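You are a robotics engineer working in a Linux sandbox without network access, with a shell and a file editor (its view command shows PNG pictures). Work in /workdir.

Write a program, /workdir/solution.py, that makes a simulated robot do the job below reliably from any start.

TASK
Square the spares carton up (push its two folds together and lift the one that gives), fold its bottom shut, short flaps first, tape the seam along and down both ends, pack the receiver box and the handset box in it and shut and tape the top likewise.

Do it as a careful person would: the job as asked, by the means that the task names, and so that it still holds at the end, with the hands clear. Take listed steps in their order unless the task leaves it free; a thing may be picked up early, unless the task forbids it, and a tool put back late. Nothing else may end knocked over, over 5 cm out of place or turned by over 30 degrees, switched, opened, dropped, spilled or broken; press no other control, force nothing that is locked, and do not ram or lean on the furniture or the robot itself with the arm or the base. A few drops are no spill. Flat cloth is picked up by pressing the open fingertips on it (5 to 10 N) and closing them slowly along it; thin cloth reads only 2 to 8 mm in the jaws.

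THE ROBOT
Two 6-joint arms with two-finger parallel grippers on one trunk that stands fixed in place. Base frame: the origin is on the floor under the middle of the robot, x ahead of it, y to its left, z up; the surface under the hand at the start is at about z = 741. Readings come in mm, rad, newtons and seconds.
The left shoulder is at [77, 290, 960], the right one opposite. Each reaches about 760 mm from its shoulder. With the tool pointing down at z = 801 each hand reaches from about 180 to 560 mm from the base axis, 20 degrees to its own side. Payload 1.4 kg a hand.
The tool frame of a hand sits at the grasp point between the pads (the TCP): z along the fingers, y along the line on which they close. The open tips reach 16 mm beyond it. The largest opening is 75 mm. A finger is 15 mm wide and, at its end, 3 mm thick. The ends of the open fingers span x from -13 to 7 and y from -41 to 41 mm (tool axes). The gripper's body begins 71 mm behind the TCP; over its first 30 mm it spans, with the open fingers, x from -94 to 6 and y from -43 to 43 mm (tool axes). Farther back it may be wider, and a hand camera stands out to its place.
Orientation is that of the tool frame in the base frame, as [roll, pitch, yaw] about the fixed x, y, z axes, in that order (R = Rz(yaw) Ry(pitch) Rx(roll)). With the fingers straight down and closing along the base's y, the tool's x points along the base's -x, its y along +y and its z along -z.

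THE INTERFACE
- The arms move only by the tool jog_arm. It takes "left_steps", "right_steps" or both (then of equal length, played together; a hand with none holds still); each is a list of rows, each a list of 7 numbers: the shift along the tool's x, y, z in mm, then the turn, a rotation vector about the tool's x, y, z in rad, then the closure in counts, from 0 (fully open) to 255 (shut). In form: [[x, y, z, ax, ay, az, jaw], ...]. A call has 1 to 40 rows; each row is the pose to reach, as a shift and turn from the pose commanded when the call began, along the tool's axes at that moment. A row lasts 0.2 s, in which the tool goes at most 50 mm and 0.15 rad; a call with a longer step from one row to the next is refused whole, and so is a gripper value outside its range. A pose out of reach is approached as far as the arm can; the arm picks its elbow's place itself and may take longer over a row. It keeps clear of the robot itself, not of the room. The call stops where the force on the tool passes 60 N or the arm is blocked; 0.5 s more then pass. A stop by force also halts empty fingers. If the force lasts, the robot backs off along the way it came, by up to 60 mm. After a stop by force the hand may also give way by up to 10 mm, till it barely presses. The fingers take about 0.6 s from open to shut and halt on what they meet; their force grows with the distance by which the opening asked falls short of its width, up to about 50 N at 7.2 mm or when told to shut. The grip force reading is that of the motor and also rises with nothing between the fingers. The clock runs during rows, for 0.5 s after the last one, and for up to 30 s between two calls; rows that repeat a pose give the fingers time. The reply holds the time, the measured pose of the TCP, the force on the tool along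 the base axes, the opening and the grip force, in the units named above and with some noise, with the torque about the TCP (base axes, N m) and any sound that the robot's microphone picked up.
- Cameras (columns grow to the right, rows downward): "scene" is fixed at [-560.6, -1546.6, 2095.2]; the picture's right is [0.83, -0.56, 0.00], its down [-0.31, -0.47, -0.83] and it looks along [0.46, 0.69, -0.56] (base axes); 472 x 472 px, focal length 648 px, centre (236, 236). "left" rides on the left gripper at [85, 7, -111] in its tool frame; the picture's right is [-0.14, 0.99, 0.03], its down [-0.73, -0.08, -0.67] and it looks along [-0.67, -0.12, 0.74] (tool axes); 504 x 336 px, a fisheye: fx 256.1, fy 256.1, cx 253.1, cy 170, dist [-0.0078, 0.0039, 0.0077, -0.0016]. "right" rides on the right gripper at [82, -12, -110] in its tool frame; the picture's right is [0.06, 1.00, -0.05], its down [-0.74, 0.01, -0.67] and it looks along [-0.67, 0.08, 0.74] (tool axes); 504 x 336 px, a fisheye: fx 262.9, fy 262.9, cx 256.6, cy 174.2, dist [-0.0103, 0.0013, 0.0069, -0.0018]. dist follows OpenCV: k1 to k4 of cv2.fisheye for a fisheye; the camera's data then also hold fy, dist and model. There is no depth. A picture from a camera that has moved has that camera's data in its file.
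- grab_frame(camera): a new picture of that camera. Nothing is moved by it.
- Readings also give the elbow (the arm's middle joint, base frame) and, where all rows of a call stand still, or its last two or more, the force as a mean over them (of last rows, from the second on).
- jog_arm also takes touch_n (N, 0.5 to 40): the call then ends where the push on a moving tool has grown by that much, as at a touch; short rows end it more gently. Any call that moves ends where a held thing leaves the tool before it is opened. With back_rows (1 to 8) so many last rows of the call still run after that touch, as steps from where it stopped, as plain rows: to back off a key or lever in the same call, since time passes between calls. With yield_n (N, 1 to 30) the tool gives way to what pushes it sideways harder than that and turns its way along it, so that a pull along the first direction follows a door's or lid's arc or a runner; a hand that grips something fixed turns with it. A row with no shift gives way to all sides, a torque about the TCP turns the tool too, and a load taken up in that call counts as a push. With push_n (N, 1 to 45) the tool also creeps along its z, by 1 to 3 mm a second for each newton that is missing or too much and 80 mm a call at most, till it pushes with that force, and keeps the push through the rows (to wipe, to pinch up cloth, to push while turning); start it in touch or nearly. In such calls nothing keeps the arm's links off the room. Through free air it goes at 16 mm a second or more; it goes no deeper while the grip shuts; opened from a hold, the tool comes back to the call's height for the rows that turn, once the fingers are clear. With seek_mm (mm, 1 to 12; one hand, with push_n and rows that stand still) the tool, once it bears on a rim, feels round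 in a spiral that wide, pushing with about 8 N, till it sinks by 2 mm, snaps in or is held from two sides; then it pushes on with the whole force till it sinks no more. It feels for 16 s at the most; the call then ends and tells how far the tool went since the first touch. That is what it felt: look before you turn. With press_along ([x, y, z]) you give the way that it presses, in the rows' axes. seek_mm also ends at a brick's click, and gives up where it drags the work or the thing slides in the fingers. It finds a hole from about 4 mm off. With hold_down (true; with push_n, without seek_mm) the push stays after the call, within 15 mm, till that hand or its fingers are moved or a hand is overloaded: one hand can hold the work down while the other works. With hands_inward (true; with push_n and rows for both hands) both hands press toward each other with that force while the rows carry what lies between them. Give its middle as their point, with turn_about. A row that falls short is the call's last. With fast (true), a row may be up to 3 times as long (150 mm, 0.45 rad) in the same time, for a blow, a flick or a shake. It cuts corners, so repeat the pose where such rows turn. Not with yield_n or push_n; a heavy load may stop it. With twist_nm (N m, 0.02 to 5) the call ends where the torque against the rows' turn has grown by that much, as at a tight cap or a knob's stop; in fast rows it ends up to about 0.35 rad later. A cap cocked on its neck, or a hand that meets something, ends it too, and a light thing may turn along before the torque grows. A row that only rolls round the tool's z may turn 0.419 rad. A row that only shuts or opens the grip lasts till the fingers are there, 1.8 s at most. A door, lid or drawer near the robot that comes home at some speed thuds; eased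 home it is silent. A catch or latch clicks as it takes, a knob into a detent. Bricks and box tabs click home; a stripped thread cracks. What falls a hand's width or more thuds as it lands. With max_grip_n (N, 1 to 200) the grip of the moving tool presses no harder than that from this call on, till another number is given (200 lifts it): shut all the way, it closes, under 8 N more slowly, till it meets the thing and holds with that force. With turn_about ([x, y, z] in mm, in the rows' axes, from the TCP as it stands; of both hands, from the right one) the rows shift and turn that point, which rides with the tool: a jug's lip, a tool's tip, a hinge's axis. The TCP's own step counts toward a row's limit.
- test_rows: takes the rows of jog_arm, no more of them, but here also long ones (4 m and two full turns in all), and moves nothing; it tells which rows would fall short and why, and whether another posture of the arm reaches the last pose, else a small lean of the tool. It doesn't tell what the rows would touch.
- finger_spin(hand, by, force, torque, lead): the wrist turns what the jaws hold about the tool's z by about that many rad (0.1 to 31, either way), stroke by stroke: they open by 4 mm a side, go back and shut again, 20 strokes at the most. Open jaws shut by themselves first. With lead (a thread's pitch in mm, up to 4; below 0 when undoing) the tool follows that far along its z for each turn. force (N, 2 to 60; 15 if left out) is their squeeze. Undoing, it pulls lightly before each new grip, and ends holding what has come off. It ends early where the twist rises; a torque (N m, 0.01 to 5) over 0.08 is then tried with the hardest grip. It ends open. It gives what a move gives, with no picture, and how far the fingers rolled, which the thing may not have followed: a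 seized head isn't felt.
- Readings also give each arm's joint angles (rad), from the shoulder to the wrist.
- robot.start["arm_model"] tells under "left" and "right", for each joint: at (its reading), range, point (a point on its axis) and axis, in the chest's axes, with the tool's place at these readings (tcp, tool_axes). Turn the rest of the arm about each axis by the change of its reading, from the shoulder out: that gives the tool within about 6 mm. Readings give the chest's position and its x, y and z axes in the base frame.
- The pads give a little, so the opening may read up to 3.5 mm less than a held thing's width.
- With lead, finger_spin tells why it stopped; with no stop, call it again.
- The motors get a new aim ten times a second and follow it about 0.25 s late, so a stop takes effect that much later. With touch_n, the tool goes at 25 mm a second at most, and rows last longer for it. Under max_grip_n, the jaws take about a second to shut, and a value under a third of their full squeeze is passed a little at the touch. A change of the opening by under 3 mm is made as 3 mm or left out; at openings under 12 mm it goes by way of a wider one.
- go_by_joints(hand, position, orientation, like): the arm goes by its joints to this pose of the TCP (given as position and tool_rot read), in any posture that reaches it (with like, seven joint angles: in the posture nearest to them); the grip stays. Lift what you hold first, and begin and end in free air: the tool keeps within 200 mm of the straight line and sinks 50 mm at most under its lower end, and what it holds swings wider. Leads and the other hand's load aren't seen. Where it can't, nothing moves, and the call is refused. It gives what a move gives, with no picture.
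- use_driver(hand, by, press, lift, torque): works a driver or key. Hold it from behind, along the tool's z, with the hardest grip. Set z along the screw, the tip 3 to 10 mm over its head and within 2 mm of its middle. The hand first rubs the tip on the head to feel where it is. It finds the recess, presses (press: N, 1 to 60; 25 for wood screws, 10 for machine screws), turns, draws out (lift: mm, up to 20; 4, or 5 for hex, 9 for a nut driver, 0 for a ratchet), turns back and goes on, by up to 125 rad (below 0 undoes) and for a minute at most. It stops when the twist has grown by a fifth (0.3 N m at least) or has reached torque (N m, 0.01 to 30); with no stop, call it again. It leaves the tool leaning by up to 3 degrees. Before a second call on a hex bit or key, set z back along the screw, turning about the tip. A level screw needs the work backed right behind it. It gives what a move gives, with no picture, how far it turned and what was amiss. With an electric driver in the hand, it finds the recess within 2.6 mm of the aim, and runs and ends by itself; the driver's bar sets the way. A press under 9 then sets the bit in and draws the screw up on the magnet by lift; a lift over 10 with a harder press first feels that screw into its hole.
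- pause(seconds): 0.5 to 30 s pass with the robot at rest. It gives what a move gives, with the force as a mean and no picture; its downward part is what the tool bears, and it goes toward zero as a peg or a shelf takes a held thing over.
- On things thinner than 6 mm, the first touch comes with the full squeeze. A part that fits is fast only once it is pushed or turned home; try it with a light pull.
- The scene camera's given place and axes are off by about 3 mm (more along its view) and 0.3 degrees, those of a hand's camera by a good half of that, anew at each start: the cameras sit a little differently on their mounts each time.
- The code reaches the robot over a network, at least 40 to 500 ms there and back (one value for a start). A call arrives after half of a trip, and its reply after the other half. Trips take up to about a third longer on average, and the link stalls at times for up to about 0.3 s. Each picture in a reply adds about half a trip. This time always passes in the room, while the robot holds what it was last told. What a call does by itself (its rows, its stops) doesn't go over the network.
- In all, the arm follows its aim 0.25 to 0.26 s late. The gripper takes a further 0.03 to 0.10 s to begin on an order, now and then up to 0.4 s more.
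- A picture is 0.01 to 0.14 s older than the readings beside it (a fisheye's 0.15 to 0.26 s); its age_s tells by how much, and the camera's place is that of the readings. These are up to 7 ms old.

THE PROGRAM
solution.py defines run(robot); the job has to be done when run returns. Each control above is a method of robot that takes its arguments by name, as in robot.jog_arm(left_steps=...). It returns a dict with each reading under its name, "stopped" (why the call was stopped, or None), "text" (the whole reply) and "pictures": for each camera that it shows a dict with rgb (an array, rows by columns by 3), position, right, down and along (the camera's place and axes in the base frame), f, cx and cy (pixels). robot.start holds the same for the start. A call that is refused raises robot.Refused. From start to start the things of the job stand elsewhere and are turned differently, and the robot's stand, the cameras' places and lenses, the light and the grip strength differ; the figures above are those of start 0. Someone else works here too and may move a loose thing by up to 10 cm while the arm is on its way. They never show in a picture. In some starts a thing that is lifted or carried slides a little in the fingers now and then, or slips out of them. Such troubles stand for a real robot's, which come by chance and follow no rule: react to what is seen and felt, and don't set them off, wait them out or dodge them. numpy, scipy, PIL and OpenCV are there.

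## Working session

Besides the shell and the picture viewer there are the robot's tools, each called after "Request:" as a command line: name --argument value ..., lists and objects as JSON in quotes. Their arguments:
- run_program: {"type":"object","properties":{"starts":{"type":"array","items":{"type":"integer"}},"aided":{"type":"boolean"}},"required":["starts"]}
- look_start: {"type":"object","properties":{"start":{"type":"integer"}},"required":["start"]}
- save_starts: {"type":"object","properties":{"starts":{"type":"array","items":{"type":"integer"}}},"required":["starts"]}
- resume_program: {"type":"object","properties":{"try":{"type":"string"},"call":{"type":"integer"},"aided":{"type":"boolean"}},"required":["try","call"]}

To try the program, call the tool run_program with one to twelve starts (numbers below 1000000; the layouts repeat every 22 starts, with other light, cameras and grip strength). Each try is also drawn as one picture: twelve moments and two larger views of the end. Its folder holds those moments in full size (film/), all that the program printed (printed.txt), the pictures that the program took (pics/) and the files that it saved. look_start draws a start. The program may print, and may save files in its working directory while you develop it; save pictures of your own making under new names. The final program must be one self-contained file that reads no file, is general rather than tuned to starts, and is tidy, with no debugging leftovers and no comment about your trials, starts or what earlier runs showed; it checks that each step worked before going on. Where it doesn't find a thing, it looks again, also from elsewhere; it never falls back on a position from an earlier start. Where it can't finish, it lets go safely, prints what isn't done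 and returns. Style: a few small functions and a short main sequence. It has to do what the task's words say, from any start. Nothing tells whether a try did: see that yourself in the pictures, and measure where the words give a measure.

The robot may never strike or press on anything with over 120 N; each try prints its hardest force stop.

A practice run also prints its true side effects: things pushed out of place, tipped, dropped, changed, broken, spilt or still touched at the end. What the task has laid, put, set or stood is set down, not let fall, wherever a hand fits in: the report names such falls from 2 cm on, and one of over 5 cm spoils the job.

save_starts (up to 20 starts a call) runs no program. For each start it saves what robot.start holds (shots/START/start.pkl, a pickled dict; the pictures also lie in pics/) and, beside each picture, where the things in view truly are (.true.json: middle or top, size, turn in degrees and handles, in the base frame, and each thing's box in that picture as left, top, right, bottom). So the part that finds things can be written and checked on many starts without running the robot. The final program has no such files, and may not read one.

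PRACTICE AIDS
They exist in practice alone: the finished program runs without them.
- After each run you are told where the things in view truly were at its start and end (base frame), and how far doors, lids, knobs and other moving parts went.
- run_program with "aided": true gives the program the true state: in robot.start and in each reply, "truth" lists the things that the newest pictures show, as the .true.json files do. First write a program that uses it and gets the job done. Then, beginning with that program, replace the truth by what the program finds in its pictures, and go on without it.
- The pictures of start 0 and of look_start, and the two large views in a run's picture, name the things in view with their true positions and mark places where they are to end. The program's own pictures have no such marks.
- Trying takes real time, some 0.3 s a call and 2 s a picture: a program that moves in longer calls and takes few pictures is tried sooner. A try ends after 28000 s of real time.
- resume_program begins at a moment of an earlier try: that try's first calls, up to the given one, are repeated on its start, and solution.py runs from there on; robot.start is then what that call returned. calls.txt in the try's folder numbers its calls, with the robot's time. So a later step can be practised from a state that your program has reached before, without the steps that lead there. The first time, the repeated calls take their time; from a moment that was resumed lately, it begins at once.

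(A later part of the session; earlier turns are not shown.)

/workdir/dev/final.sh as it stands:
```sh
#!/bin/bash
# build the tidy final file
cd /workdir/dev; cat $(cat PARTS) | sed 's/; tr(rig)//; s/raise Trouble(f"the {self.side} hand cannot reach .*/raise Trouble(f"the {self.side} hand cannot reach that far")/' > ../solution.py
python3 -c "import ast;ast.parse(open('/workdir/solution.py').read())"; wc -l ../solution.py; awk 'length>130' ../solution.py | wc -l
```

```bash
cd /workdir && cp solution.py dev/last_logging.py; dev/final.sh && sed -n 1,480p solution.py
```

```text
1450 ../solution.py
0
"""Square up the spares carton, shut and tape its bottom, pack two boxes in it, and shut and tape its top.

The parts, in order: geometry, the arms, the cameras, finding things, carrying them, and the steps of the job.
Lengths are in mm, angles in degrees and forces in N.
"""
import contextlib
import itertools

import cv2
import numpy as np
from scipy.optimize import differential_evolution
from scipy.sparse import coo_matrix
from scipy.sparse.csgraph import connected_components
from scipy.spatial.transform import Rotation

X, Y, Z = np.eye(3)


def unit(v):
    return np.asarray(v, float) / np.linalg.norm(v, axis=-1, keepdims=True)


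def heading(deg):
    return np.array([np.cos(np.radians(deg)), np.sin(np.radians(deg)), 0.0])


def bearing(v):
    return np.degrees(np.arctan2(v[1], v[0]))


def wrap(deg, period=360):
    return (deg + period / 2) % period - period / 2


def spin(vector):
    """Rotation matrix of a rotation vector (rad)."""
    angle = np.linalg.norm(vector)
    x, y, z = np.asarray(vector) / max(angle, 1e-12)
    k = np.array([[0, -z, y], [z, 0, -x], [-y, x, 0]])
    return np.eye(3) + np.sin(angle) * k + (1 - np.cos(angle)) * k @ k


def turn(axis, deg):
    return spin(np.radians(deg) * np.asarray(axis))


def rotvec(matrix):
    return Rotation.from_matrix(matrix).as_rotvec()


def tool_axes(fingers, closing):
    """Tool orientation with z along `fingers` and y as near to `closing` as can be."""
    z = unit(fingers)
    x = unit(np.cross(closing, z))
    return np.c_[x, np.cross(z, x), z]


def pointing(yaw, pitch=0, roll=0):
    """Fingers raised by `pitch` from straight down toward `yaw`, then rolled about themselves."""
    return turn(Z, yaw) @ turn(Y, -pitch) @ np.diag([-1.0, 1, -1]) @ turn(Z, roll)


SHOULDER = {"left": (np.array([60.0, 300, 960]), np.eye(3)), "right": (np.array([60.0, -300, 960]), np.eye(3))}
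UPPER_ARM, FOREARM, WRIST_LINK = np.array([0, 0, 264.0]), np.array([245.0, 0, 60]), 74.0
WRIST_IN_TOOL = np.array([-44.0, 0, -166.3])
TOOL_ON_FLANGE = np.array([[0, 0, 1.0], [0, 1, 0], [-1, 0, 0]])
JOINT_LIMITS = np.array([[-140, 140], [-88, 118], [-70, 85], [-88, 88], [-88, 88], [-118, 118]])
JOINT_AXES = (Z, Y, Y, Y, Z, X)
JOINT_STIFFNESS = np.array([80e3, 80e3, 80e3, 10e3, 10e3, 10e3])
JOINT_LAG = np.array([0.22, 0.55, 0.5, 0.45, 0.4, 0.3])
JOINT_PLAY = np.array([0.19, 0.03, 0.01, 0.01, 0.04, 0.02])
JOINT_BENDING = 0.07
ROW_LIMITS = 48, 0.14
HAND_BULGES, TRUNK_EDGE = np.array([[85, 0, -111], [-110, 0, -150]]), np.array([170, np.inf, 925])
JOINT_SAG, HAND_MIDDLE = np.array([0, 1.5, 0.42, 0.45, 1.0, 0.35]), np.array([-30.0, 0, -100])


def links(shoulder, joints):
    """Origins and orientations of the six links at these joint angles (deg)."""
    offsets = (0 * X, 20 * X, UPPER_ARM, FOREARM, WRIST_LINK * X, 0 * X)
    (p, R), out = shoulder, []
    for offset, axis, angle in zip(offsets, JOINT_AXES, joints):
        p, R = p + R @ offset, R @ turn(axis, angle)
        out.append((p, R))
    return out


def forward(shoulder, joints):
    p, R = links(shoulder, joints)[-1]
    R = R @ TOOL_ON_FLANGE
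    return p - R @ WRIST_IN_TOOL, R


def inverse(shoulder, p, R):
    """Joint angles (deg) for a tool pose, and by how much (mm) it is out of reach."""
    wrist = (p + R @ WRIST_IN_TOOL - shoulder[0]) @ shoulder[1]
    swing = bearing(wrist)
    M = turn(Z, -swing) @ shoulder[1].T @ R @ TOOL_ON_FLANGE.T
    pitch = np.arctan2(-M[2, 0], M[0, 0])
    yaw, roll = np.arcsin(np.clip(M[1, 0], -1, 1)), np.arctan2(-M[1, 2], M[1, 1])
    out = np.hypot(*wrist[:2]) - 20 - WRIST_LINK * np.cos(pitch)
    up = wrist[2] + WRIST_LINK * np.sin(pitch)
    a, b, c = UPPER_ARM[2], np.linalg.norm(FOREARM), np.hypot(out, up)
    bend = np.arccos(np.clip((c * c - a * a - b * b) / (2 * a * b), -1, 1))
    lift = np.arctan2(out, up) - np.arctan2(b * np.sin(bend), a + b * np.cos(bend))
    elbow = bend - np.arctan2(FOREARM[0], FOREARM[2])
    return np.r_[swing, np.degrees([lift, elbow, pitch - lift - elbow, yaw, roll])], max(0, c - a - b)


class Trouble(Exception):
    """A step did not work."""


def check(holds, trouble):
    if not holds:
        raise Trouble(trouble)


class Aim:
    """Where a hand is to be, how wide its jaws are, and with what force it pushes at a point of the tool."""

    def __init__(self, p, R, width, push=(0, 0, 0), at=(0, 0, 16)):
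        self.p, self.R, self.width = np.array(p, float), R, width
        self.push, self.at = np.array(push, float), np.array(at, float)

    def but(self, **changes):
        return Aim(**{**vars(self), **changes})

    def shifted(self, by, **changes):
        return self.but(p=self.p + by, **changes)

    def back(self, mm, **changes):
        return self.shifted(-mm * self.R[:, 2], **changes)

    def toward(self, other, share):
        R = self.R @ spin(share * rotvec(self.R.T @ other.R))
        tip = self.p + self.R @ other.at
        return tip_at(tip + share * (other.tip - tip), R, self.width + share * (other.width - self.width),
                      self.push + share * (other.push - self.push), other.at)

    @property
    def tip(self):
        return self.p + self.R @ self.at


def tip_at(point, R, width=0, push=(0, 0, 0), at=(0, 0, 16)):
    return Aim(point - R @ at, R, width, push, at)


def give(shoulder, joints, point, force):
    """How far (deg) the soft joints must be led ahead for the arm to exert this force at this point."""
    frames = links(shoulder, joints)
    axes = np.array([R @ axis for (_, R), axis in zip(frames, JOINT_AXES)])
    moments = np.cross(point - np.array([p for p, _ in frames]), force)
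    return np.degrees((axes * moments).sum(1) / JOINT_STIFFNESS)


class Hand:
    """One arm. Aims are true poses: the errors of the joints' readings are allowed for here."""

    def __init__(self, rig, side):
        self.rig, self.side, self.sign = rig, side, 1 if side == "left" else -1
        self.shoulder = SHOULDER[side]
        self.zero, self.mount, self.trend = np.zeros(6), np.zeros(6), np.zeros(6)
        self.weight, self.weight_at, self.taken_at = 0.0, np.zeros(3), None
        self.commanded = self.reading()
        self.aim = Aim(*self.commanded, self.width())

    def reading(self):
        state = self.rig.state
        R = Rotation.from_euler("xyz", state[self.side + "_tool_rot"]).as_matrix()
        return np.array(state[self.side + "_position"]), R

    def width(self):
        return self.rig.state[self.side + "_grip_width"]

    def joints(self, aim):
        return inverse(self.shoulder, aim.p, aim.R)[0]

    def room(self, aim):
        """The least room that the joints have to their limits (deg), or the hand to the trunk (mm), at this aim."""
        joints, beyond = inverse(self.shoulder, aim.p, aim.R)
        clear = (aim.p + HAND_BULGES @ aim.R.T - TRUNK_EDGE).max(1).min()
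        return min(((joints - self.zero - JOINT_LIMITS.T) * [[1], [-1]]).min() - beyond, clear)

    def load(self, joints, aim):
        return (give(self.shoulder, joints, aim.tip, aim.push)
                + give(self.shoulder, joints, aim.p + aim.R @ self.weight_at, self.weight * Z))

    def slack(self, joints, aim):
        """By how much (deg) bending and play keep the joints behind their motors."""
        sag = JOINT_SAG * give(self.shoulder, joints, aim.p + aim.R @ HAND_MIDDLE, Z)
        return sag + JOINT_BENDING * self.load(joints, aim) + JOINT_PLAY * self.trend

    def true_joints(self, p, R):
        """The joint angles that go with a reading of the tool's pose."""
        joints = inverse(SHOULDER[self.side], p, R)[0] + self.zero
        return joints - self.slack(joints, self.aim.but(p=p, R=R))

    def joints_now(self):
        return self.true_joints(*self.reading())

    def now(self):
        p, R = forward(self.shoulder, self.joints_now())
        return self.aim.but(p=p, R=R)

    def off(self):
        return np.linalg.norm(self.now().tip - self.aim.tip)

    def eased(self, aim, room=4):
        """The aim, leant about its tip by as little as gives the joints this much room."""
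        for _ in range(30):
            if self.room(aim) >= room:
                break
            leans = [turn(unit(np.subtract(axis, 1)), 2) @ aim.R for axis in np.ndindex(3, 3, 3) if axis != (1, 1, 1)]
            aim = max((aim.but(p=aim.tip - R @ aim.at, R=R) for R in leans), key=self.room)
        return aim

    def command(self, aim):
        if self.room(aim) < 0:
            raise Trouble(f"the {self.side} hand cannot reach that far")
        joints = self.joints(aim)
        load = self.load(joints, aim)
        joints = joints - self.zero + self.slack(joints, aim) + load + self.trend * (JOINT_LAG + 0.05 * abs(load))
        return forward(SHOULDER[self.side], np.clip(joints, JOINT_LIMITS[:, 0] + 1, JOINT_LIMITS[:, 1] - 1))

    def rows(self, aims):
        """The rows of one call that lead the hand through these aims."""
        (p0, R0), rows = self.commanded, []
        for aim in aims:
            self.trend = (self.trend + (5 * (self.joints(aim) - self.joints(self.aim))).clip(-1, 1)).clip(-1, 1)
            (p, R), (to_p, to_R), self.aim = self.commanded, self.command(aim), aim
            step = np.array([to_p - p, rotvec(R.T @ to_R)])
            step /= max(1, *np.linalg.norm(step, axis=1) / ROW_LIMITS)
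            p, R = self.commanded = p + step[0], R @ spin(step[1])
            jaw = int(np.clip(round(255 * (1 - aim.width / 75)), 0, 255))
            rows.append([*(R0.T @ (p - p0)).tolist(), *rotvec(R0.T @ R).tolist(), jaw])
        return rows

    def anchor(self):
        """Command the pose that the hand has, so that the rows have a known origin."""
        self.aim = self.now().but(push=0 * Z)
        p, R = self.commanded = self.reading()
        self.rig.state = self.rig.robot.go_by_joints(
            hand=self.side, position=p.tolist(), orientation=Rotation.from_matrix(R).as_euler("xyz").tolist())


class Rig:
    """Both arms, and what is known of the bench."""

    def __init__(self, robot):
        self.robot, self.state, self.heard, self.things = robot, robot.start, "", []
        self.hands = self.left, self.right = Hand(self, "left"), Hand(self, "right")

    def play(self, tracks, **options):
        """Send one row for each aim of the tracks, which are of equal length."""
        for first in range(0, len(next(iter(tracks.values()))), 40):
            rows = {hand.side + "_steps": hand.rows(aims[first:first + 40]) for hand, aims in tracks.items()}
            self.state = self.robot.jog_arm(**rows, **options)
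            self.heard += self.state["text"].partition("heard:")[2].partition("\n")[0]
            if self.state["stopped"] or "short" in self.state["text"]:
                for hand in self.hands:
                    hand.anchor()
                raise Trouble("a move was stopped")

    def move(self, paths, speed=100, rest=0):
        """Lead each hand through its aims (lists of equal length) in straight lines, at `speed` mm/s."""
        paths = {hand: [hand.aim, *map(hand.eased, np.ravel(way))] for hand, way in paths.items()}
        tracks = {hand: [] for hand in paths}
        for leg in range(1, len(next(iter(paths.values())))):
            count = 1
            for hand, way in paths.items():
                (p0, R0), (p1, R1) = hand.command(way[leg - 1]), hand.command(way[leg])
                length = max(np.linalg.norm(p1 - p0), 280 * np.linalg.norm(rotvec(R0.T @ R1)))
                count = max(count, int(np.ceil(length / min(0.2 * speed, 32))))
            for hand, way in paths.items():
                tracks[hand] += [hand.eased(way[leg - 1].toward(way[leg], (i + 1) / count), 0) for i in range(count)]
        self.play({hand: track + track[-1:] * rest for hand, track in tracks.items()})

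    def swing(self, aims, speed=160, rest=0):
        """Go to these aims through free air by turning each joint evenly."""
        paths = {hand: [] for hand in aims}
        for hand, aim in aims.items():
            start, end = hand.joints(hand.aim), hand.joints(hand.eased(aim))
            for share in (0.25, 0.5, 0.75):
                p, R = forward(hand.shoulder, start + share * (end - start))
                paths[hand].append(hand.aim.toward(aim, share).but(p=p, R=R))
            paths[hand].append(aim)
        self.move(paths, speed, rest)


class View:
    """A picture of a hand's camera, and where it was taken from."""

    def __init__(self, hand):
        picture = hand.rig.robot.grab_frame(camera=hand.side)["pictures"][hand.side]
        p, R = hand.reading()
        self.side, self.joints, self.rgb = hand.side, hand.joints_now() - hand.zero, picture["rgb"]
        self.place = R.T @ (picture["position"] - p)
        self.axes = R.T @ np.c_[picture["right"], picture["down"], picture["along"]]
        self.focal, self.centre = np.array([picture["f"], picture["fy"]]), np.array([picture["cx"], picture["cy"]]) - 0.5
        self.lens = np.r_[picture["dist"][::-1], 1]
        self.correct(hand)

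    @property
    def grid(self):
        return np.dstack(np.indices(self.rgb.shape[:2])[::-1])

    def correct(self, hand):
        p, R = forward(hand.shoulder, self.joints + hand.zero)
        self.p, self.R = p + R @ (self.place + hand.mount[:3]), R @ spin(np.radians(hand.mount[3:])) @ self.axes

    def pixels(self, points):
        d = (points - self.p) @ self.R
        across = np.linalg.norm(d[..., :2], axis=-1, keepdims=True) + 1e-9
        angle = np.arctan2(across, d[..., 2:])
        return self.centre + self.focal * d[..., :2] / across * angle * np.polyval(self.lens, np.minimum(angle, 1.4) ** 2)

    def rays(self, pixels):
        """Directions of these pixels in the camera's axes."""
        d = (pixels - self.centre) / self.focal
        angle = radius = np.linalg.norm(d, axis=-1, keepdims=True) + 1e-9
        for _ in range(4):
            angle = radius / np.polyval(self.lens, angle ** 2)
        return np.concatenate([d / radius * np.sin(angle), np.cos(angle)], -1)

    def sample(self, image, points):
        """The values of an image of this view at a grid of points; 0 outside of it."""
        return cv2.remap(image.astype(np.float32), self.pixels(points).astype(np.float32), None, cv2.INTER_LINEAR)

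    def on_fingers(self, pixels):
        """Which of these pixels show the camera's own shut hand."""
        rays = self.rays(pixels) @ self.axes.T
        _, y, z = np.moveaxis(self.place + rays * (15 - self.place[0]) / np.minimum(rays[..., :1], -1e-3), -1, 0)
        return (z < 10) & (abs(y) < np.where(z < -58, 54, 10 - 0.35 * z))


def refine(misfit, start, spread, scales):
    """Robust least squares: small values, of about `spread`, that make the misfits small on ever finer scales."""
    x, firmness = np.array(start, float), np.asarray(spread, float) ** -2
    for scale in scales:
        r = misfit(x)
        J = np.transpose([(misfit(x + 1e-3 * e) - r) / 1e-3 for e in np.eye(len(x))])
        w = (scale + r * r / scale) ** -2
        x = x - np.linalg.solve(J.T * w @ J + np.diag(firmness), J.T @ (w * r) + firmness * x)
    return x


def features(view):
    grey = cv2.createCLAHE(2, (4, 4)).apply(cv2.cvtColor(view.rgb, cv2.COLOR_RGB2GRAY))
    points, looks = cv2.SIFT_create(1500, contrastThreshold=0.02).detectAndCompute(grey, None)
    if not points:
        return np.zeros((0, 3)), np.zeros((0, 128))
    pixels = np.array([point.pt for point in points]) - 0.25
    free = ~view.on_fingers(pixels)
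    return view.rays(pixels)[free], np.sqrt(looks / looks.sum(1, keepdims=True))[free]


def shared_features(views):
    """All features (view number and ray), and the pairs of them that look alike."""
    rays, looks = zip(*map(features, views))
    first, pairs = np.cumsum([0, *map(len, rays)]), []
    for i, j in itertools.combinations(range(len(views)), 2):
        if min(len(rays[i]), len(rays[j])) > 2:
            unlike = 1 - looks[i] @ looks[j].T
            best, two = unlike.argmin(1), np.partition(unlike, 1, axis=1)
            clear = (two[:, 0] < 0.64 * two[:, 1]) & (unlike.argmin(0)[best] == np.arange(len(best)))
            pairs.append([first[i] + np.flatnonzero(clear), first[j] + best[clear]])
    return np.repeat(np.arange(len(views)), np.diff(first)), np.vstack(rays), np.hstack(pairs)


def crossings(starts, rays, spot):
    """For each ray, the point where all rays to its spot meet best."""
    across = np.eye(3) - rays[:, :, None] * rays[:, None]
    A, b = np.zeros((spot.max() + 1, 3, 3)) + 1e-9 * np.eye(3), np.zeros((spot.max() + 1, 3, 1))
    np.add.at(A, spot, across)
    np.add.at(b, spot, across @ starts[..., None])
    return np.linalg.solve(A, b)[spot, :, 0]


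def calibrate(rig, views):
    """Find the joints' zeros and the seats of shoulders and cameras with which the rays to shared spots meet."""
    seen_in, rays, pairs = shared_features(views)
    focal, spread = views[0].focal[0], np.repeat([3, 3, 2, 0.2, 3, 3, 2, 0.2, 3, 0.3], 3)[:-1]

    def cameras(x, which, shift=0):
        for hand, (zero, mount) in zip(rig.hands, x[:24].reshape(2, 2, 6)):
            hand.zero, hand.mount = zero, mount
            hand.shoulder = SHOULDER[hand.side][0] + hand.sign * x[24:27] + shift, turn([*x[27:], 0], hand.sign)
        for view in views:
            view.correct(getattr(rig, view.side))
        return np.array([view.p for view in views])[seen_in[which]], np.array([view.R for view in views])[seen_in[which]]

    def pair_misfit(x):
        (p, q), R = cameras(x, pairs)
        a, b = np.einsum("knab,knb->kna", R, rays[pairs])
        a_side, b_side = np.cross(q - p, a), np.cross(q - p, b)
        return focal * (a_side * b).sum(1) / np.sqrt((a_side ** 2 + b_side ** 2).sum(1))

    def spot_misfit(x):
        p, R = cameras(x, used)
        to_spot = unit(crossings(p, np.einsum("nab,nb->na", R, rays[used]), spot[used]) - p)
        return focal * (np.einsum("nab,na->nb", R, to_spot) - rays[used]).ravel()

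    x = refine(pair_misfit, 0 * spread, np.r_[spread[:24], spread[24:] / 100], np.repeat([20, 8, 3, 1.5], 3))
    pairs = pairs[:, abs(pair_misfit(x)) < 1.5]
    spot = connected_components(coo_matrix((pairs[0] >= 0, tuple(pairs)), (len(rays),) * 2), directed=False)[1]
    used = np.bincount(spot)[spot] > 2
    check(used.sum() > 200, "the hands' pictures do not agree")
    x = refine(spot_misfit, x, spread / 3, [3, 2, 1, 1, 0.5, 0.5, 0.5])
    cameras(x, used)
    # A shift of both arms alike does not show in the pictures: choose it so that readings hold near the work.
    work = [(hand, np.array([430, 100 * hand.sign, 780])) for hand in rig.hands]
    cameras(x, used, np.mean([p - forward(hand.shoulder, hand.true_joints(p, pointing(0)))[0] for hand, p in work], 0))


SETTLING = 5
SURVEY = [(15, 0, 10, 75, 0, 0), (-15, 30, -50, 75, -35, 10), (-5, 30, -30, 75, -60, -75), (-40, -35, 25, 45, 10, -50),
          (-50, -15, 25, 75, 50, 35), (-50, -30, 15, 75, 30, 100), (-25, 15, -40, 75, -10, 100),
          (-20, 40, -50, 75, 15, 60), (40, -35, 15, 45, -40, 100), (35, -30, 60, 0, -70, 75), (35, 15, 55, -60, -45, 80),
          (-5, 22, 45, -57, -70, -90), (35, -15, 40, 65, -65, 5), (50, 0, 10, 75, 0, 0), (20, 15, -10, 75, 0, 0),
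          (-25, 15, -10, 75, 0, 0)]


def posture(hand, joints):
    """The aim that these joint angles give the left hand, or its mirror image for the right."""
    return Aim(*forward(hand.shoulder, np.multiply(joints, [hand.sign, 1, 1, 1, hand.sign, hand.sign])), 0)


def look(rig, postures):
    """The pictures that the empty hands take in these postures."""
    hands, views = [hand for hand in rig.hands if not hand.weight], []
    for joints in postures:
        rig.swing({hand: posture(hand, joints) for hand in hands}, rest=SETTLING)
        views += [View(hand) for hand in hands]
    return views


def survey(rig):
    """Look at the bench from many sides with both hands, and calibrate the arms by these pictures."""
    for hand in rig.hands:
        hand.anchor()
    views = look(rig, SURVEY)
    calibrate(rig, views)
    for hand in rig.hands:
        hand.aim = hand.now()
    return views


CELL = 5
BENCH = np.dstack(np.meshgrid(np.arange(150.0, 900, CELL), np.arange(-950.0, 700, CELL), [0.0], indexing="ij"))


def tints(view):
    """How red, how blue and how bright each pixel is, on a log scale."""
    red, green, blue = np.log(cv2.GaussianBlur(view.rgb.astype(np.float32), (0, 0), 0.7) + 4).transpose(2, 0, 1)
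    return np.dstack([red - green, blue - green, np.maximum(green, np.maximum(red, blue))])


def mosaic(views, image, points):
    """For each of a grid of points, the median of what the views' images show there, if anything."""
    shown = []
    for view in views:
        values = np.atleast_3d(view.sample(image(view), points))
        hidden = (view.sample(~view.on_fingers(view.grid), points) < 0.99) | (unit(points - view.p)[..., 2] > -0.4)
        hidden |= ~values.any(-1)
        shown.append(np.ma.array(values, mask=np.broadcast_to(hidden[..., None], values.shape)))
    return np.ma.median(np.ma.stack(shown), axis=0).filled(np.nan).squeeze()


class Colours:
    """Tells things by their tint against the table's. Each test gives an image from -1 (no) to 1 (yes)."""

    def __init__(self, views, height):
        self.table, self.warmth = {}, {}
        for side in ("left", "right"):
            cells = mosaic([view for view in views if view.side == side], tints, BENCH + height * Z)
            cells = cells[(abs(BENCH[..., 0] - 500) < 140) & (abs(BENCH[..., 1] + 150) < 480) & np.isfinite(cells[..., 0])]
            warmth = cells[:, 0] - cells[:, 1]
            low = np.percentile(warmth, 30)
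```

```bash
cd /workdir && ls runs/113_start113; grep -n "SEAT\|slipped\|sits badly" runs/113_start113/log*.txt runs/113_start93/log*.txt runs/113_start138/log*.txt runs/113_start149/log*.txt | cut -c1-220 | head -70
```

```text
calls.txt
fault.txt
film
film.png
fit_053.png
fit_062.png
fit_065.png
fit_074.png
fit_077.png
fit_083.png
fit_086.png
fit_095.png
fit_098.png
fit_101.png
fit_104.png
fit_124.png
fit_127.png
fit_137.png
fit_140.png
fit_160.png
fit_175.png
fit_190.png
fit_193.png
fit_195.png
fit_201.png
fit_267.png
fit_276.png
fit_279.png
fit_282.png
fit_284.png
fit_290.png
fit_320.png
fit_325.png
fit_331.png
fit_334.png
fit_344.png
fit_347.png
fit_357.png
fit_360.png
fit_363.png
fit_369.png
fit_372.png
fit_376.png
fit_382.png
fit_391.png
fit_396.png
fit_401.png
fit_410.png
fit_412.png
fit_418.png
fit_427.png
fit_432.png
fit_438.png
fit_458.png
fit_473.png
fit_488.png
fit_491.png
fit_493.png
fit_499.png
fit_565.png
fit_574.png
fit_577.png
fit_580.png
fit_582.png
fit_588.png
fit_654.png
fit_657.png
fit_659.png
fit_665.png
fit_695.png
fit_700.png
fit_709.png
log.txt
pics
printed.txt
rec.pkl
solution.py
states.pkl
runs/113_start113/log.txt:256:   SEAT [-0.3 -0.1  3.7]
runs/113_start113/log.txt:268:PRINT Trouble: the tape gun sits badly in the fingers.
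runs/113_start113/log.txt:269:WHERE tape:lay_tape(rig, top, seat) lay_tape:slip = seat_of_gun(rig) - seat seat_of_gun:r = _rih(rig); log('   SEAT', r); return r seat_of_gun:check(clarity > 0.6 and (abs(seat) < (20, 5, 13
runs/113_start113/log.txt:360:   SEAT [-0.3 -0.6  2.7]
runs/113_start113/log.txt:372:   SEAT [-0.4 -0.5  3.4]
runs/113_start113/log.txt:678:   SEAT [-0.7 -0.3  4.3]
runs/113_start113/log.txt:690:   SEAT [ 1.6  0.5 -2.1]
runs/113_start113/log.txt:700:PRINT Trouble: the tape gun has slipped in the fingers.
runs/113_start113/log.txt:701:WHERE tape:lay_tape(rig, top, seat) lay_tape:raise Trouble("the tape gun has slipped in the fingers")
runs/113_start113/log.txt:787:   SEAT [-1.3  0.7  3.5]
runs/113_start113/log.txt:799:   SEAT [ 3.3  0.7 -7.6]
runs/113_start113/log.txt:810:PRINT Trouble: the tape gun has slipped in the fingers.
runs/113_start113/log.txt:811:WHERE tape:lay_tape(rig, top, seat) lay_tape:raise Trouble("the tape gun has slipped in the fingers")
runs/113_start113/log.txt:877:   SEAT [-2.6 -0.4  3.2]
runs/113_start113/log.txt:889:   SEAT [-3.1 -0.3  3.4]
runs/113_start93/log.txt:276:   SEAT [-2.6  0.   5.1]
runs/113_start93/log.txt:288:   SEAT [ 0.3 -0.  -0.6]
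runs/113_start93/log.txt:299:PRINT Trouble: the tape gun has slipped in the fingers.
runs/113_start93/log.txt:300:WHERE tape:lay_tape(rig, top, seat) lay_tape:raise Trouble("the tape gun has slipped in the fingers")
runs/113_start93/log.txt:363:   SEAT [ 0.1 -0.2  4.6]
runs/113_start93/log.txt:427:   SEAT [-1.4 -0.5  5.6]
runs/113_start93/log.txt:438:   SEAT [ 3.  -0.1  5.2]
runs/113_start93/log.txt:447:PRINT Trouble: the tape gun has slipped in the fingers.
runs/113_start93/log.txt:448:WHERE tape:lay_tape(rig, top, seat) lay_tape:raise Trouble("the tape gun has slipped in the fingers")
runs/113_start93/log.txt:510:   SEAT [-2.2 -0.5  5.4]
runs/113_start93/log.txt:522:   SEAT [-2.6 -0.5  6.8]
runs/113_start93/log.txt:821:   SEAT [-1.6 -0.5  4.6]
runs/113_start93/log.txt:832:   SEAT [-1.9 -0.5  5.4]
runs/113_start138/log.txt:292:   SEAT [-3.9 -2.2  6.7]
runs/113_start138/log.txt:304:   SEAT [-4.6 -1.2  5.9]
runs/113_start138/log.txt:612:   SEAT [-3.4 -2.2  6.5]
runs/113_start138/log.txt:624:   SEAT [-1.4 -0.7  1.6]
runs/113_start138/log.txt:634:PRINT Trouble: the tape gun has slipped in the fingers.
runs/113_start138/log.txt:635:WHERE tape:lay_tape(rig, top, seat) lay_tape:raise Trouble("the tape gun has slipped in the fingers")
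runs/113_start138/log.txt:700:   SEAT [-2.6 -2.6  8.6]
runs/113_start138/log.txt:711:   SEAT [-2.7 -1.3  8.2]
runs/113_start149/log.txt:264:   SEAT [-1.1  0.1  2.7]
runs/113_start149/log.txt:275:   SEAT [6.1 0.4 1.9]
runs/113_start149/log.txt:285:PRINT Trouble: the tape gun has slipped in the fingers.
runs/113_start149/log.txt:286:WHERE tape:lay_tape(rig, top, seat) lay_tape:raise Trouble("the tape gun has slipped in the fingers")
runs/113_start149/log.txt:347:   SEAT [-0.7  0.   3.6]
runs/113_start149/log.txt:358:   SEAT [0.1 0.5 2.6]
runs/113_start149/log.txt:662:   SEAT [-1.9  0.4  3.5]
runs/113_start149/log.txt:673:   SEAT [-1.5  0.6  3.7]
```

```bash
cd /workdir && sed -n 480,860p solution.py
```

```text
            low = np.percentile(warmth, 30)
            self.table[side] = np.median(cells[warmth < low + 0.15], 0)
            self.warmth[side] = np.median(warmth[warmth > low + 0.3]) - self.table[side] @ [1, -1, 0]

    def of(self, view):
        """Red and blue against the table's, warmth against the card's, and whether it is not the dark robot."""
        red, blue, bright = (tints(view) - self.table[view.side]).transpose(2, 0, 1)
        warm = (red - blue) / self.warmth[view.side]
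        return red, blue, warm, (bright > -0.6) | (red < 0.05) | (warm > 0.7) | (warm < -0.4)

    def card(self, view):
        _, _, warm, lit = self.of(view)
        return lit * np.clip(4 * (warm - 0.5), -1, 1)

    def blue(self, view):
        red, blue, _, lit = self.of(view)
        return lit * np.clip(8 * np.minimum(blue - 0.2, blue - red - 0.08), -1, 1)

    def gun(self, view):
        return np.maximum(self.blue(view), self.card(view))

    def box(self, view):
        red, blue, warm, lit = self.of(view)
        return lit * np.clip(np.minimum(20 * (np.maximum(red, blue) - 0.1), 4 * (0.6 - warm)), -1, 1)

    def bare(self, view):
        red, blue, _, lit = self.of(view)
        return lit * np.clip(20 * (0.09 - np.maximum(abs(red), abs(blue))), -1, 1)


def block(xs, ys, zs):
    return np.array(list(itertools.product(xs, ys, zs)), float)


def disc(x, y, radius, zs):
    return np.array([[x, y, z] + radius * heading(a) for a in range(0, 360, 20) for z in zs])


def placed(solids, x, y, z, yaw):
    return [solid @ turn(Z, -yaw) + [x, y, z] for solid in solids]


def fit(views, colour, shape, guess, spread):
    """The values, within `spread` of `guess`, for which the convex solids of `shape` best cover this colour.

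    Also gives how clearly (up to 1) the colour ends at their outline.
    """
    middle, half = np.vstack(shape(*guess)).mean(0), 320
    views = [view for view in views if (abs(view.pixels(middle) - view.centre) < 1.2 * view.centre).all()] or views
    views = sorted(views, key=lambda view: np.linalg.norm(middle - view.p))[:10]
    grid = np.dstack([*np.indices((2 * half, 2 * half))[::-1] - half, np.full((2 * half, 2 * half), half)])
    axes = [tool_axes(middle - view.p, view.R[:, 1]) for view in views]
    images = [view.sample(colour(view), view.p + grid @ R.T) for view, R in zip(views, axes)]

    def covers(x):
        solids = shape(*x)
        for view, R, image in zip(views, axes, images):
            ahead = [(solid - view.p) @ R for solid in solids]
            corners = [np.int32(16 * half * (1 + d[:, :2] / np.maximum(d[:, 2:], 20))) for d in ahead]
            left, top, wide, high = np.array(cv2.boundingRect(np.vstack(corners))) // 16
            left, top = np.clip([left - 7, top - 7], 0, 2 * half - 1)
            part = image[top:top + high + 16, left:left + wide + 16]
            mask = np.zeros(part.shape, np.uint8)
            for points in corners:
                cv2.fillConvexPoly(mask, cv2.convexHull(points - np.int32([16 * left, 16 * top])), 1, shift=4)
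            yield part, mask

    best = differential_evolution(lambda x: -sum((part * mask).sum() for part, mask in covers(x)),
                                  np.c_[np.subtract(guess, spread), np.add(guess, spread)], x0=guess,
                                  popsize=10, maxiter=80, tol=0, atol=2, polish=False, seed=0).x
    votes = []
    for part, mask in covers(best):
        depth = cv2.distanceTransform(mask, cv2.DIST_L2, 3) - cv2.distanceTransform(1 - mask, cv2.DIST_L2, 3)
        votes += list((part * np.sign(depth))[abs(abs(depth) - 4.5) < 2])
    return best, np.sum(votes) / (np.abs(votes).sum() + 200)


def footprint(solids, yaw, margin=0):
    """The cells round their origin that lie within this margin of the solids."""
    beside = np.ones((121, 121), np.uint8)
    for solid in placed(solids, 0, 0, 0, yaw):
        cv2.fillConvexPoly(beside, cv2.convexHull(np.int32(solid[:, 1::-1] / CELL + 60.5)), 0)
    return np.float32(cv2.distanceTransform(beside, cv2.DIST_L2, 3) <= margin / CELL)


def cuboid(length, width, height):
    return [block((-length / 2, length / 2), (-width / 2, width / 2), (0, height))]


class Thing:
    """Something on the table: convex solids of a named colour, the rest of it, and their origin and heading.

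    What can be carried has a point to grip it by, the force for that grip and a weight.
    """

    def __init__(self, rig, name, colour, solids, force=12, weight=1.7):
        self.rig, self.name, self.colour, self.solids, self.rest = rig, name, colour, solids, []
        self.p, self.yaw, self.clarity, self.grip, self.force, self.weight = 0 * Z, 0, 0, 24 * Z, force, weight

    @property
    def across(self):
        return np.ptp(self.solids[0][:, 1])

    @property
    def spot(self):
        return np.array([*self.p[:2], self.yaw])

    def is_at(self, spot, mm=30, deg=10):
        return np.linalg.norm(self.p[:2] - spot[:2]) < mm and abs(wrap(self.yaw - spot[2])) < deg

    def at(self, x=0, y=0, z=0):
        return self.p + turn(Z, self.yaw) @ [x, y, z]

    def put_at(self, spot):
        self.p, self.yaw = np.array([*spot[:2], self.rig.table]), spot[2]

    def covers(self, margin):
        """The cells of the bench within this margin of the thing."""
        origin = np.float32(abs(BENCH - self.p + 1e-6)[..., :2].max(-1) < CELL / 2)
        return cv2.filter2D(origin, -1, footprint(self.solids + self.rest, self.yaw + 180, margin), borderType=0) > 0.5

    def shows(self, view):
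        """The test of its colour, undecided where the other things are and, for the low things, off the table."""
        image = np.float32(getattr(self.rig.colours, self.colour)(view))
        if self is not self.rig.carton:
            rays = view.rays(view.grid) @ view.R.T
            points = view.p + rays * (self.rig.table - view.p[2]) / np.minimum(rays[..., 2:], -0.01)
            image *= cv2.remap(self.rig.top, np.float32((points - BENCH[0, 0])[..., 1::-1] / CELL), None, cv2.INTER_LINEAR)
        for other in set(self.rig.things) - {self}:
            for solid in placed(other.solids + other.rest, *other.p, other.yaw):
                if solid[:, 2].max() > self.rig.table + 20 and (unit(solid - view.p) @ view.R[:, 2] > 0.2).all():
                    cv2.fillConvexPoly(image, cv2.convexHull(np.int32(view.pixels(solid))), 0)
        return image

    def search(self, views):
        """Put it roughly where its colour has its outline and the rest of it is brown."""
        points = BENCH + (self.rig.table + 0.7 * np.vstack(self.solids)[:, 2].max()) * Z
        cells = np.nan_to_num([mosaic(views, image, points) for image in (self.shows, self.rig.colours.card)])
        for other in set(self.rig.things) - {self}:
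            cells[:, other.covers(5)] = 0
        own, brown = cells.clip(0) * self.rig.free

        def score(yaw):
            near, far = (footprint(self.solids + self.rest, yaw, margin) for margin in (25, 45))
            return (cv2.filter2D(own, -1, footprint(self.solids, yaw)) + cv2.filter2D(brown, -1, footprint(self.rest, yaw)) / 3
                    - cv2.filter2D(own, -1, far - near))

        scores = np.array([score(yaw) for yaw in range(0, 360, 5)])
        step, row, column = np.unravel_index(scores.argmax(), scores.shape)
        self.p, self.yaw = BENCH[row, column] + self.rig.table * Z, wrap(5 * step)

    def locate(self, views, within=(30, 30, 15), shape=None, sizes=(), spread=()):
        """Fit its place and heading, and the sizes of `shape`, to the views. Gives the sizes, or None if unclear."""
        shape = shape or (lambda: self.solids)
        spot = self.spot
        for _ in range(3):
            found, self.clarity = fit(views, self.shows, lambda *x: placed(shape(*x[3:]), *x[:2], self.rig.table, x[2]),
                                      [*spot, *sizes], [*within, *spread])
            if self.clarity < 0.5:
                break
            if (abs(found[:3] - spot) < 0.93 * np.array(within)).all():
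                self.solids = shape(*found[3:])
                self.put_at(found)
                return list(found[3:])
            spot = found[:3]
        return None


BOX, BOX_SPREAD = (126, 46, 40), (28, 20, 20)
HANDLE, HUB = block((-154, -26), (-28, -6), (12, 46)), disc(36, 8.5, 35.5, (52, 55))
ROLL_AND_NOSE = [disc(36, 8.5, 54, (0, 58)), block((20, 153), (-62, -20), (0, 58))]
ROLLER, GUN_GRIP = np.array([142, -51, 29]), (-50, -17, 26)
# For each roll about the handle in which the gun can rest: how far its nose points up, how much farther back it is
# to be gripped because of its side plate, and the height of that grip.
GUN_RESTS = {0: (0, 0, 26), 90: (7, 20, 22), 180: (4, 32, 25), 270: (21, 20, 40)}


class Gun(Thing):
    def __init__(self, rig):
        super().__init__(rig, "tape gun", "blue", [], force=200, weight=4)
        self.lay(0)

    def lay(self, roll):
        """Take it to rest rolled about its handle by this angle. Only unrolled does it show its whole hub."""
        nose_up, back, height = GUN_RESTS[roll]
        self.roll, self.R, self.grip = roll, turn(Y, -nose_up) @ turn(X, roll), np.array([*GUN_GRIP[:2], height])
        self.solids, self.rest = ([(solid - GUN_GRIP + back * X) @ self.R.T + self.grip for solid in solids]
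                                  for solids in ([HANDLE] if roll else [HANDLE, HUB], ROLL_AND_NOSE))


def table_top(rig, views):
    """Which cells of the bench lie on the table (1, else 0), and which of them are bare all round."""
    bare = np.uint8(mosaic(views, rig.colours.bare, BENCH + rig.table * Z) > 0)
    patches, _ = cv2.findContours(cv2.erode(bare, np.ones((3, 3))), cv2.RETR_EXTERNAL, cv2.CHAIN_APPROX_SIMPLE)
    top = cv2.fillConvexPoly(np.float32(0 * bare), cv2.convexHull(max(patches, key=cv2.contourArea)), 1)
    return top, cv2.erode(bare, np.ones((9, 9))) > 0


def measure(rig, thing, views):
    """Whether the views show the thing clearly. A box, which may lie on any long face, is sized anew."""
    size = (cuboid, BOX, BOX_SPREAD) if thing in rig.boxes else ()
    return thing.locate(views, (30, 30, 20), *size) is not None


def find_gun(rig, views):
    """Find the gun by its handle, and the side on which it rests by where its tape roll is."""
    gun, fits = rig.gun, []
    for roll in GUN_RESTS:
        gun.lay(roll)
        gun.search(views)
        measure(rig, gun, views)
        _, clarity = fit(views, rig.colours.gun, lambda *x: placed([gun.solids[0], gun.rest[0]], *x), [*gun.p, gun.yaw], [3] * 4)
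        fits.append((clarity + gun.clarity / 2, roll, *gun.spot))
        if clarity > 0.75:
            break
    _, roll, *spot = max(fits)
    gun.lay(roll)
    gun.put_at(spot)


def find_things(rig):
    """Find the table, the carton, the tape gun and the boxes."""
    views, rig.table = survey(rig), 741
    rig.colours = Colours(views, rig.table)
    rig.top = rig.free = table_top(rig, views)[0]
    rig.things = carton, rig.gun, *rig.boxes = [Thing(rig, "carton", "card", cuboid(340, 241, 9)), Gun(rig),
                                                *(Thing(rig, "box", "box", cuboid(*BOX)) for _ in range(2))]
    rig.carton = carton
    carton.search(views)
    rig.table = fit(views, rig.colours.card, lambda *x: placed(carton.solids, *x), [*carton.p, carton.yaw], [20, 20, 20, 8])[0][2]
    rig.top, bare = table_top(rig, views)
    for thing in rig.things:
        thing.search(views)
    for thing in rig.things + rig.boxes:
        check(measure(rig, thing, views), f"the {thing.name} is not to be seen")
        thing.home = thing.spot
        bare |= thing.covers(90)
    rig.free = rig.top * bare
    # The slits between the upper flaps lie nearer to the fold that stays down.
    across = np.r_[-115:-55:3, 55:115:3]
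    points = np.array([[carton.at(along, y, 9) for y in across] for along in np.r_[-40:-20, 20:40]])
    near, far = np.nanmean(mosaic(views, tints, points)[..., 2], axis=1).reshape(2, -1).min(1)
    carton.yaw = wrap(carton.yaw + 180 * (far < near))
    rig.boxes.sort(key=lambda box: np.nanmean(mosaic(views, tints, BENCH[box.covers(0)][None] + box.at(z=30) * Z) @ [0, -2, 1]))
    rig.boxes[0].name, rig.boxes[1].name = "receiver box", "handset box"


ASIDE = 15, -10, 5, 75, 0, 0
PARKING, BESIDE_WORK, BETWEEN_HANDS = (420, 350), (440, 230), (420, -20)
GUN_SPOT, ROLLING_SPOT, NEAR_RIGHT_HAND = (475, -540, 48), (535, -520, 60), (440, -420, 0)
DRAG_TILT = 68


def grips(hand, thing, spots, most_tilt=20):
    """Aims for one and the same grip on the thing at two spots, with the hand as upright as can be."""
    def at(x, y, yaw, half, lean, along, most):
        p = [x, y, hand.rig.table] + turn(Z, yaw) @ (thing.grip + along * X)
        for tilt in sorted(range(-most, most + 1, 4), key=abs):
            aim = Aim(p, turn(heading(yaw), tilt) @ pointing(yaw, lean, half), 75, at=0 * Z)
            if hand.room(aim.shifted(15 * Z)) > 5:
                return abs(tilt) + abs(lean) / 4, aim
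        return np.inf, None

    ends, leans, alongs, ways = (0, 180), range(-50, 51, 10), [0], []
    if thing is hand.rig.gun:
        ends, leans = [0], (10, 20, 30, 40)
        # If the nose points back, the hand has to lean over the tape roll. Only its camera's side has room for that.
        ways = [(0, 180, lean, 0, min(most_tilt, 20)) for lean in (-5, -20) if heading(spots[0][2])[0] < 0]
    elif most_tilt == DRAG_TILT:
        ends, alongs = [0], (-42, 42)
    ways += itertools.product(ends, (0, 180), leans, alongs, [most_tilt])
    options = [(*at(*spots[0], *way), *at(*(spots[1] + end * Z), *way)) for end, *way in ways]
    return min(options, key=lambda option: sum(option[::2]))[1::2]


def reachable_grips(hand, thing, spot, most_tilt=20):
    pair = grips(hand, thing, (thing.spot, spot), most_tilt)
    check(all(pair), f"the {thing.name} is out of reach")
    return pair


def looking_at(hand, grip):
    """An aim from which the camera sees the grip's place. The elbow stays bent, since a straight arm reads badly."""
    joints = hand.joints(hand.eased(grip.shifted(grip.R @ [40, 0, -120] + 25 * Z)))
    p, R = forward(hand.shoulder, joints + max(0, -40 - joints[2]) * np.array([0, -0.5, 1, -0.5, 0, 0]))
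    return grip.but(p=p, R=R)


def in_sight(hand, thing, within):
    """Whether the hand's camera finds the thing. A box is sized anew, since its shaded sides show badly from afar."""
    *size, height = np.ptp(thing.solids[0], axis=0)
    shape = (lambda *size: cuboid(*size, height), np.add(size, 4), (10, 10)) if thing in hand.rig.boxes else ()
    return thing.locate([View(hand)], within, *shape) is not None


def paw(rig, hand, thing, by):
    """Press the fingertips on the top of the thing and draw it along the table."""
    solids = thing.solids + thing.rest
    top = thing.at(*np.mean([solid.mean(0) for solid in solids], 0)[:2], np.vstack(solids)[:, 2].max())
    for pitch in range(0, 61, 5):
        start, end = (tip_at(point, pointing(bearing(top - hand.shoulder[0]), pitch), 20) for point in (top, top + by))
        if min(hand.room(start), hand.room(end)) > 6:
            rig.swing({hand: start.back(40).shifted(40 * Z)})
            return rig.move({hand: [start, start.but(push=-10 * Z), end.but(push=-10 * Z), end, end.shifted(150 * Z)]}, 50)
    raise Trouble(f"the {thing.name} is out of reach")


def straddle(rig, hand, thing, grip):
    """Look at the thing from close by, and lower the open fingers round it to the aim that `grip` then gives.

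    If a finger lands on something, look again and aim a little aside; at last draw the thing clear of its neighbour.
    """
    for aside in (0, 7, -7):
        rig.swing({hand: looking_at(hand, grip())}, rest=SETTLING)
        check(in_sight(hand, thing, (30, 30, 15)), f"the {thing.name} is not where it was")
        aim = grip()
        aim = aim.shifted(aside * aim.R[:, 1] * np.sign(aim.R[:, 1] @ (hand.shoulder[0] - aim.p)))
        rig.swing({hand: aim.back(90).shifted(25 * Z)})
        rig.move({hand: [aim.back(45), aim]}, rest=2)
        if hand.off() < 15:
            return aim
        rig.move({hand: [aim.back(45), aim.back(90).shifted(25 * Z)]})
    for other in set(rig.things) - {thing}:
        if (other.covers(20) & thing.covers(0)).any():
            paw(rig, hand, thing, 40 * unit(thing.p - other.p))
            break
    raise Trouble(f"the fingers do not get round the {thing.name}")


def grasp(rig, hand, force):
    rig.play({hand: [hand.aim.but(width=0)] * 6}, max_grip_n=force)


def take(rig, hand, thing, grip):
    aim = straddle(rig, hand, thing, grip)
    grasp(rig, hand, thing.force)
    check(-10 < hand.width() - thing.across < 22, f"the {thing.name} is not in the fingers")
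    hand.weight, hand.weight_at, hand.taken_at = thing.weight, (thing.at(z=25) - aim.p) @ aim.R, aim


def release(rig, hand, aim):
    hand.weight = 0
    rig.move({hand: aim}, rest=3)
    rig.move({hand: [aim.back(45), looking_at(hand, aim)]}, rest=SETTLING)


def put(rig, hand, aim):
    """Set what the hand holds down by this aim."""
    rig.swing({hand: aim.shifted(70 * Z, width=0)})
    rig.move({hand: [aim.shifted(30 * Z, width=0), aim.shifted(-2 * Z, width=0)]})
    release(rig, hand, aim)


def carry(rig, hand, thing, spot, drag=False):
    """Carry the thing to the spot, or drag it there with the hand aslant, which reaches farther."""
    def aims():
        pair = reachable_grips(hand, thing, spot, DRAG_TILT if drag else 20)
        aslant = max(pair, key=lambda aim: aim.R[2, 2])
        return [aim.shifted(4 * Z, R=aslant.R, width=min(75, thing.across + 32)) for aim in pair] if drag else pair

    if thing.is_at(spot, 20):
        return
    rig.swing({other: posture(other, ASIDE) for other in rig.hands if other is not hand})
    take(rig, hand, thing, lambda: aims()[0])
    if drag:
        rig.move({hand: aims()[1].but(width=0)}, 60)
        release(rig, hand, aims()[1])
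    else:
        rig.move({hand: hand.aim.shifted(70 * Z)})
        put(rig, hand, aims()[1])
    thing.put_at(spot)
    check(in_sight(hand, thing, (50, 50, 30)), f"the {thing.name} is not where it was put")


def nearer(hand, spot, mm):
    return spot + mm * unit((hand.shoulder[0] - spot) * (X + Y))


def within_reach(hand, thing, place):
    """The place, or one so much nearer to the shoulder that the hand can lift the thing from it."""
    spots = (nearer(hand, place, mm) for mm in (0, *range(60, 300, 30)))
```

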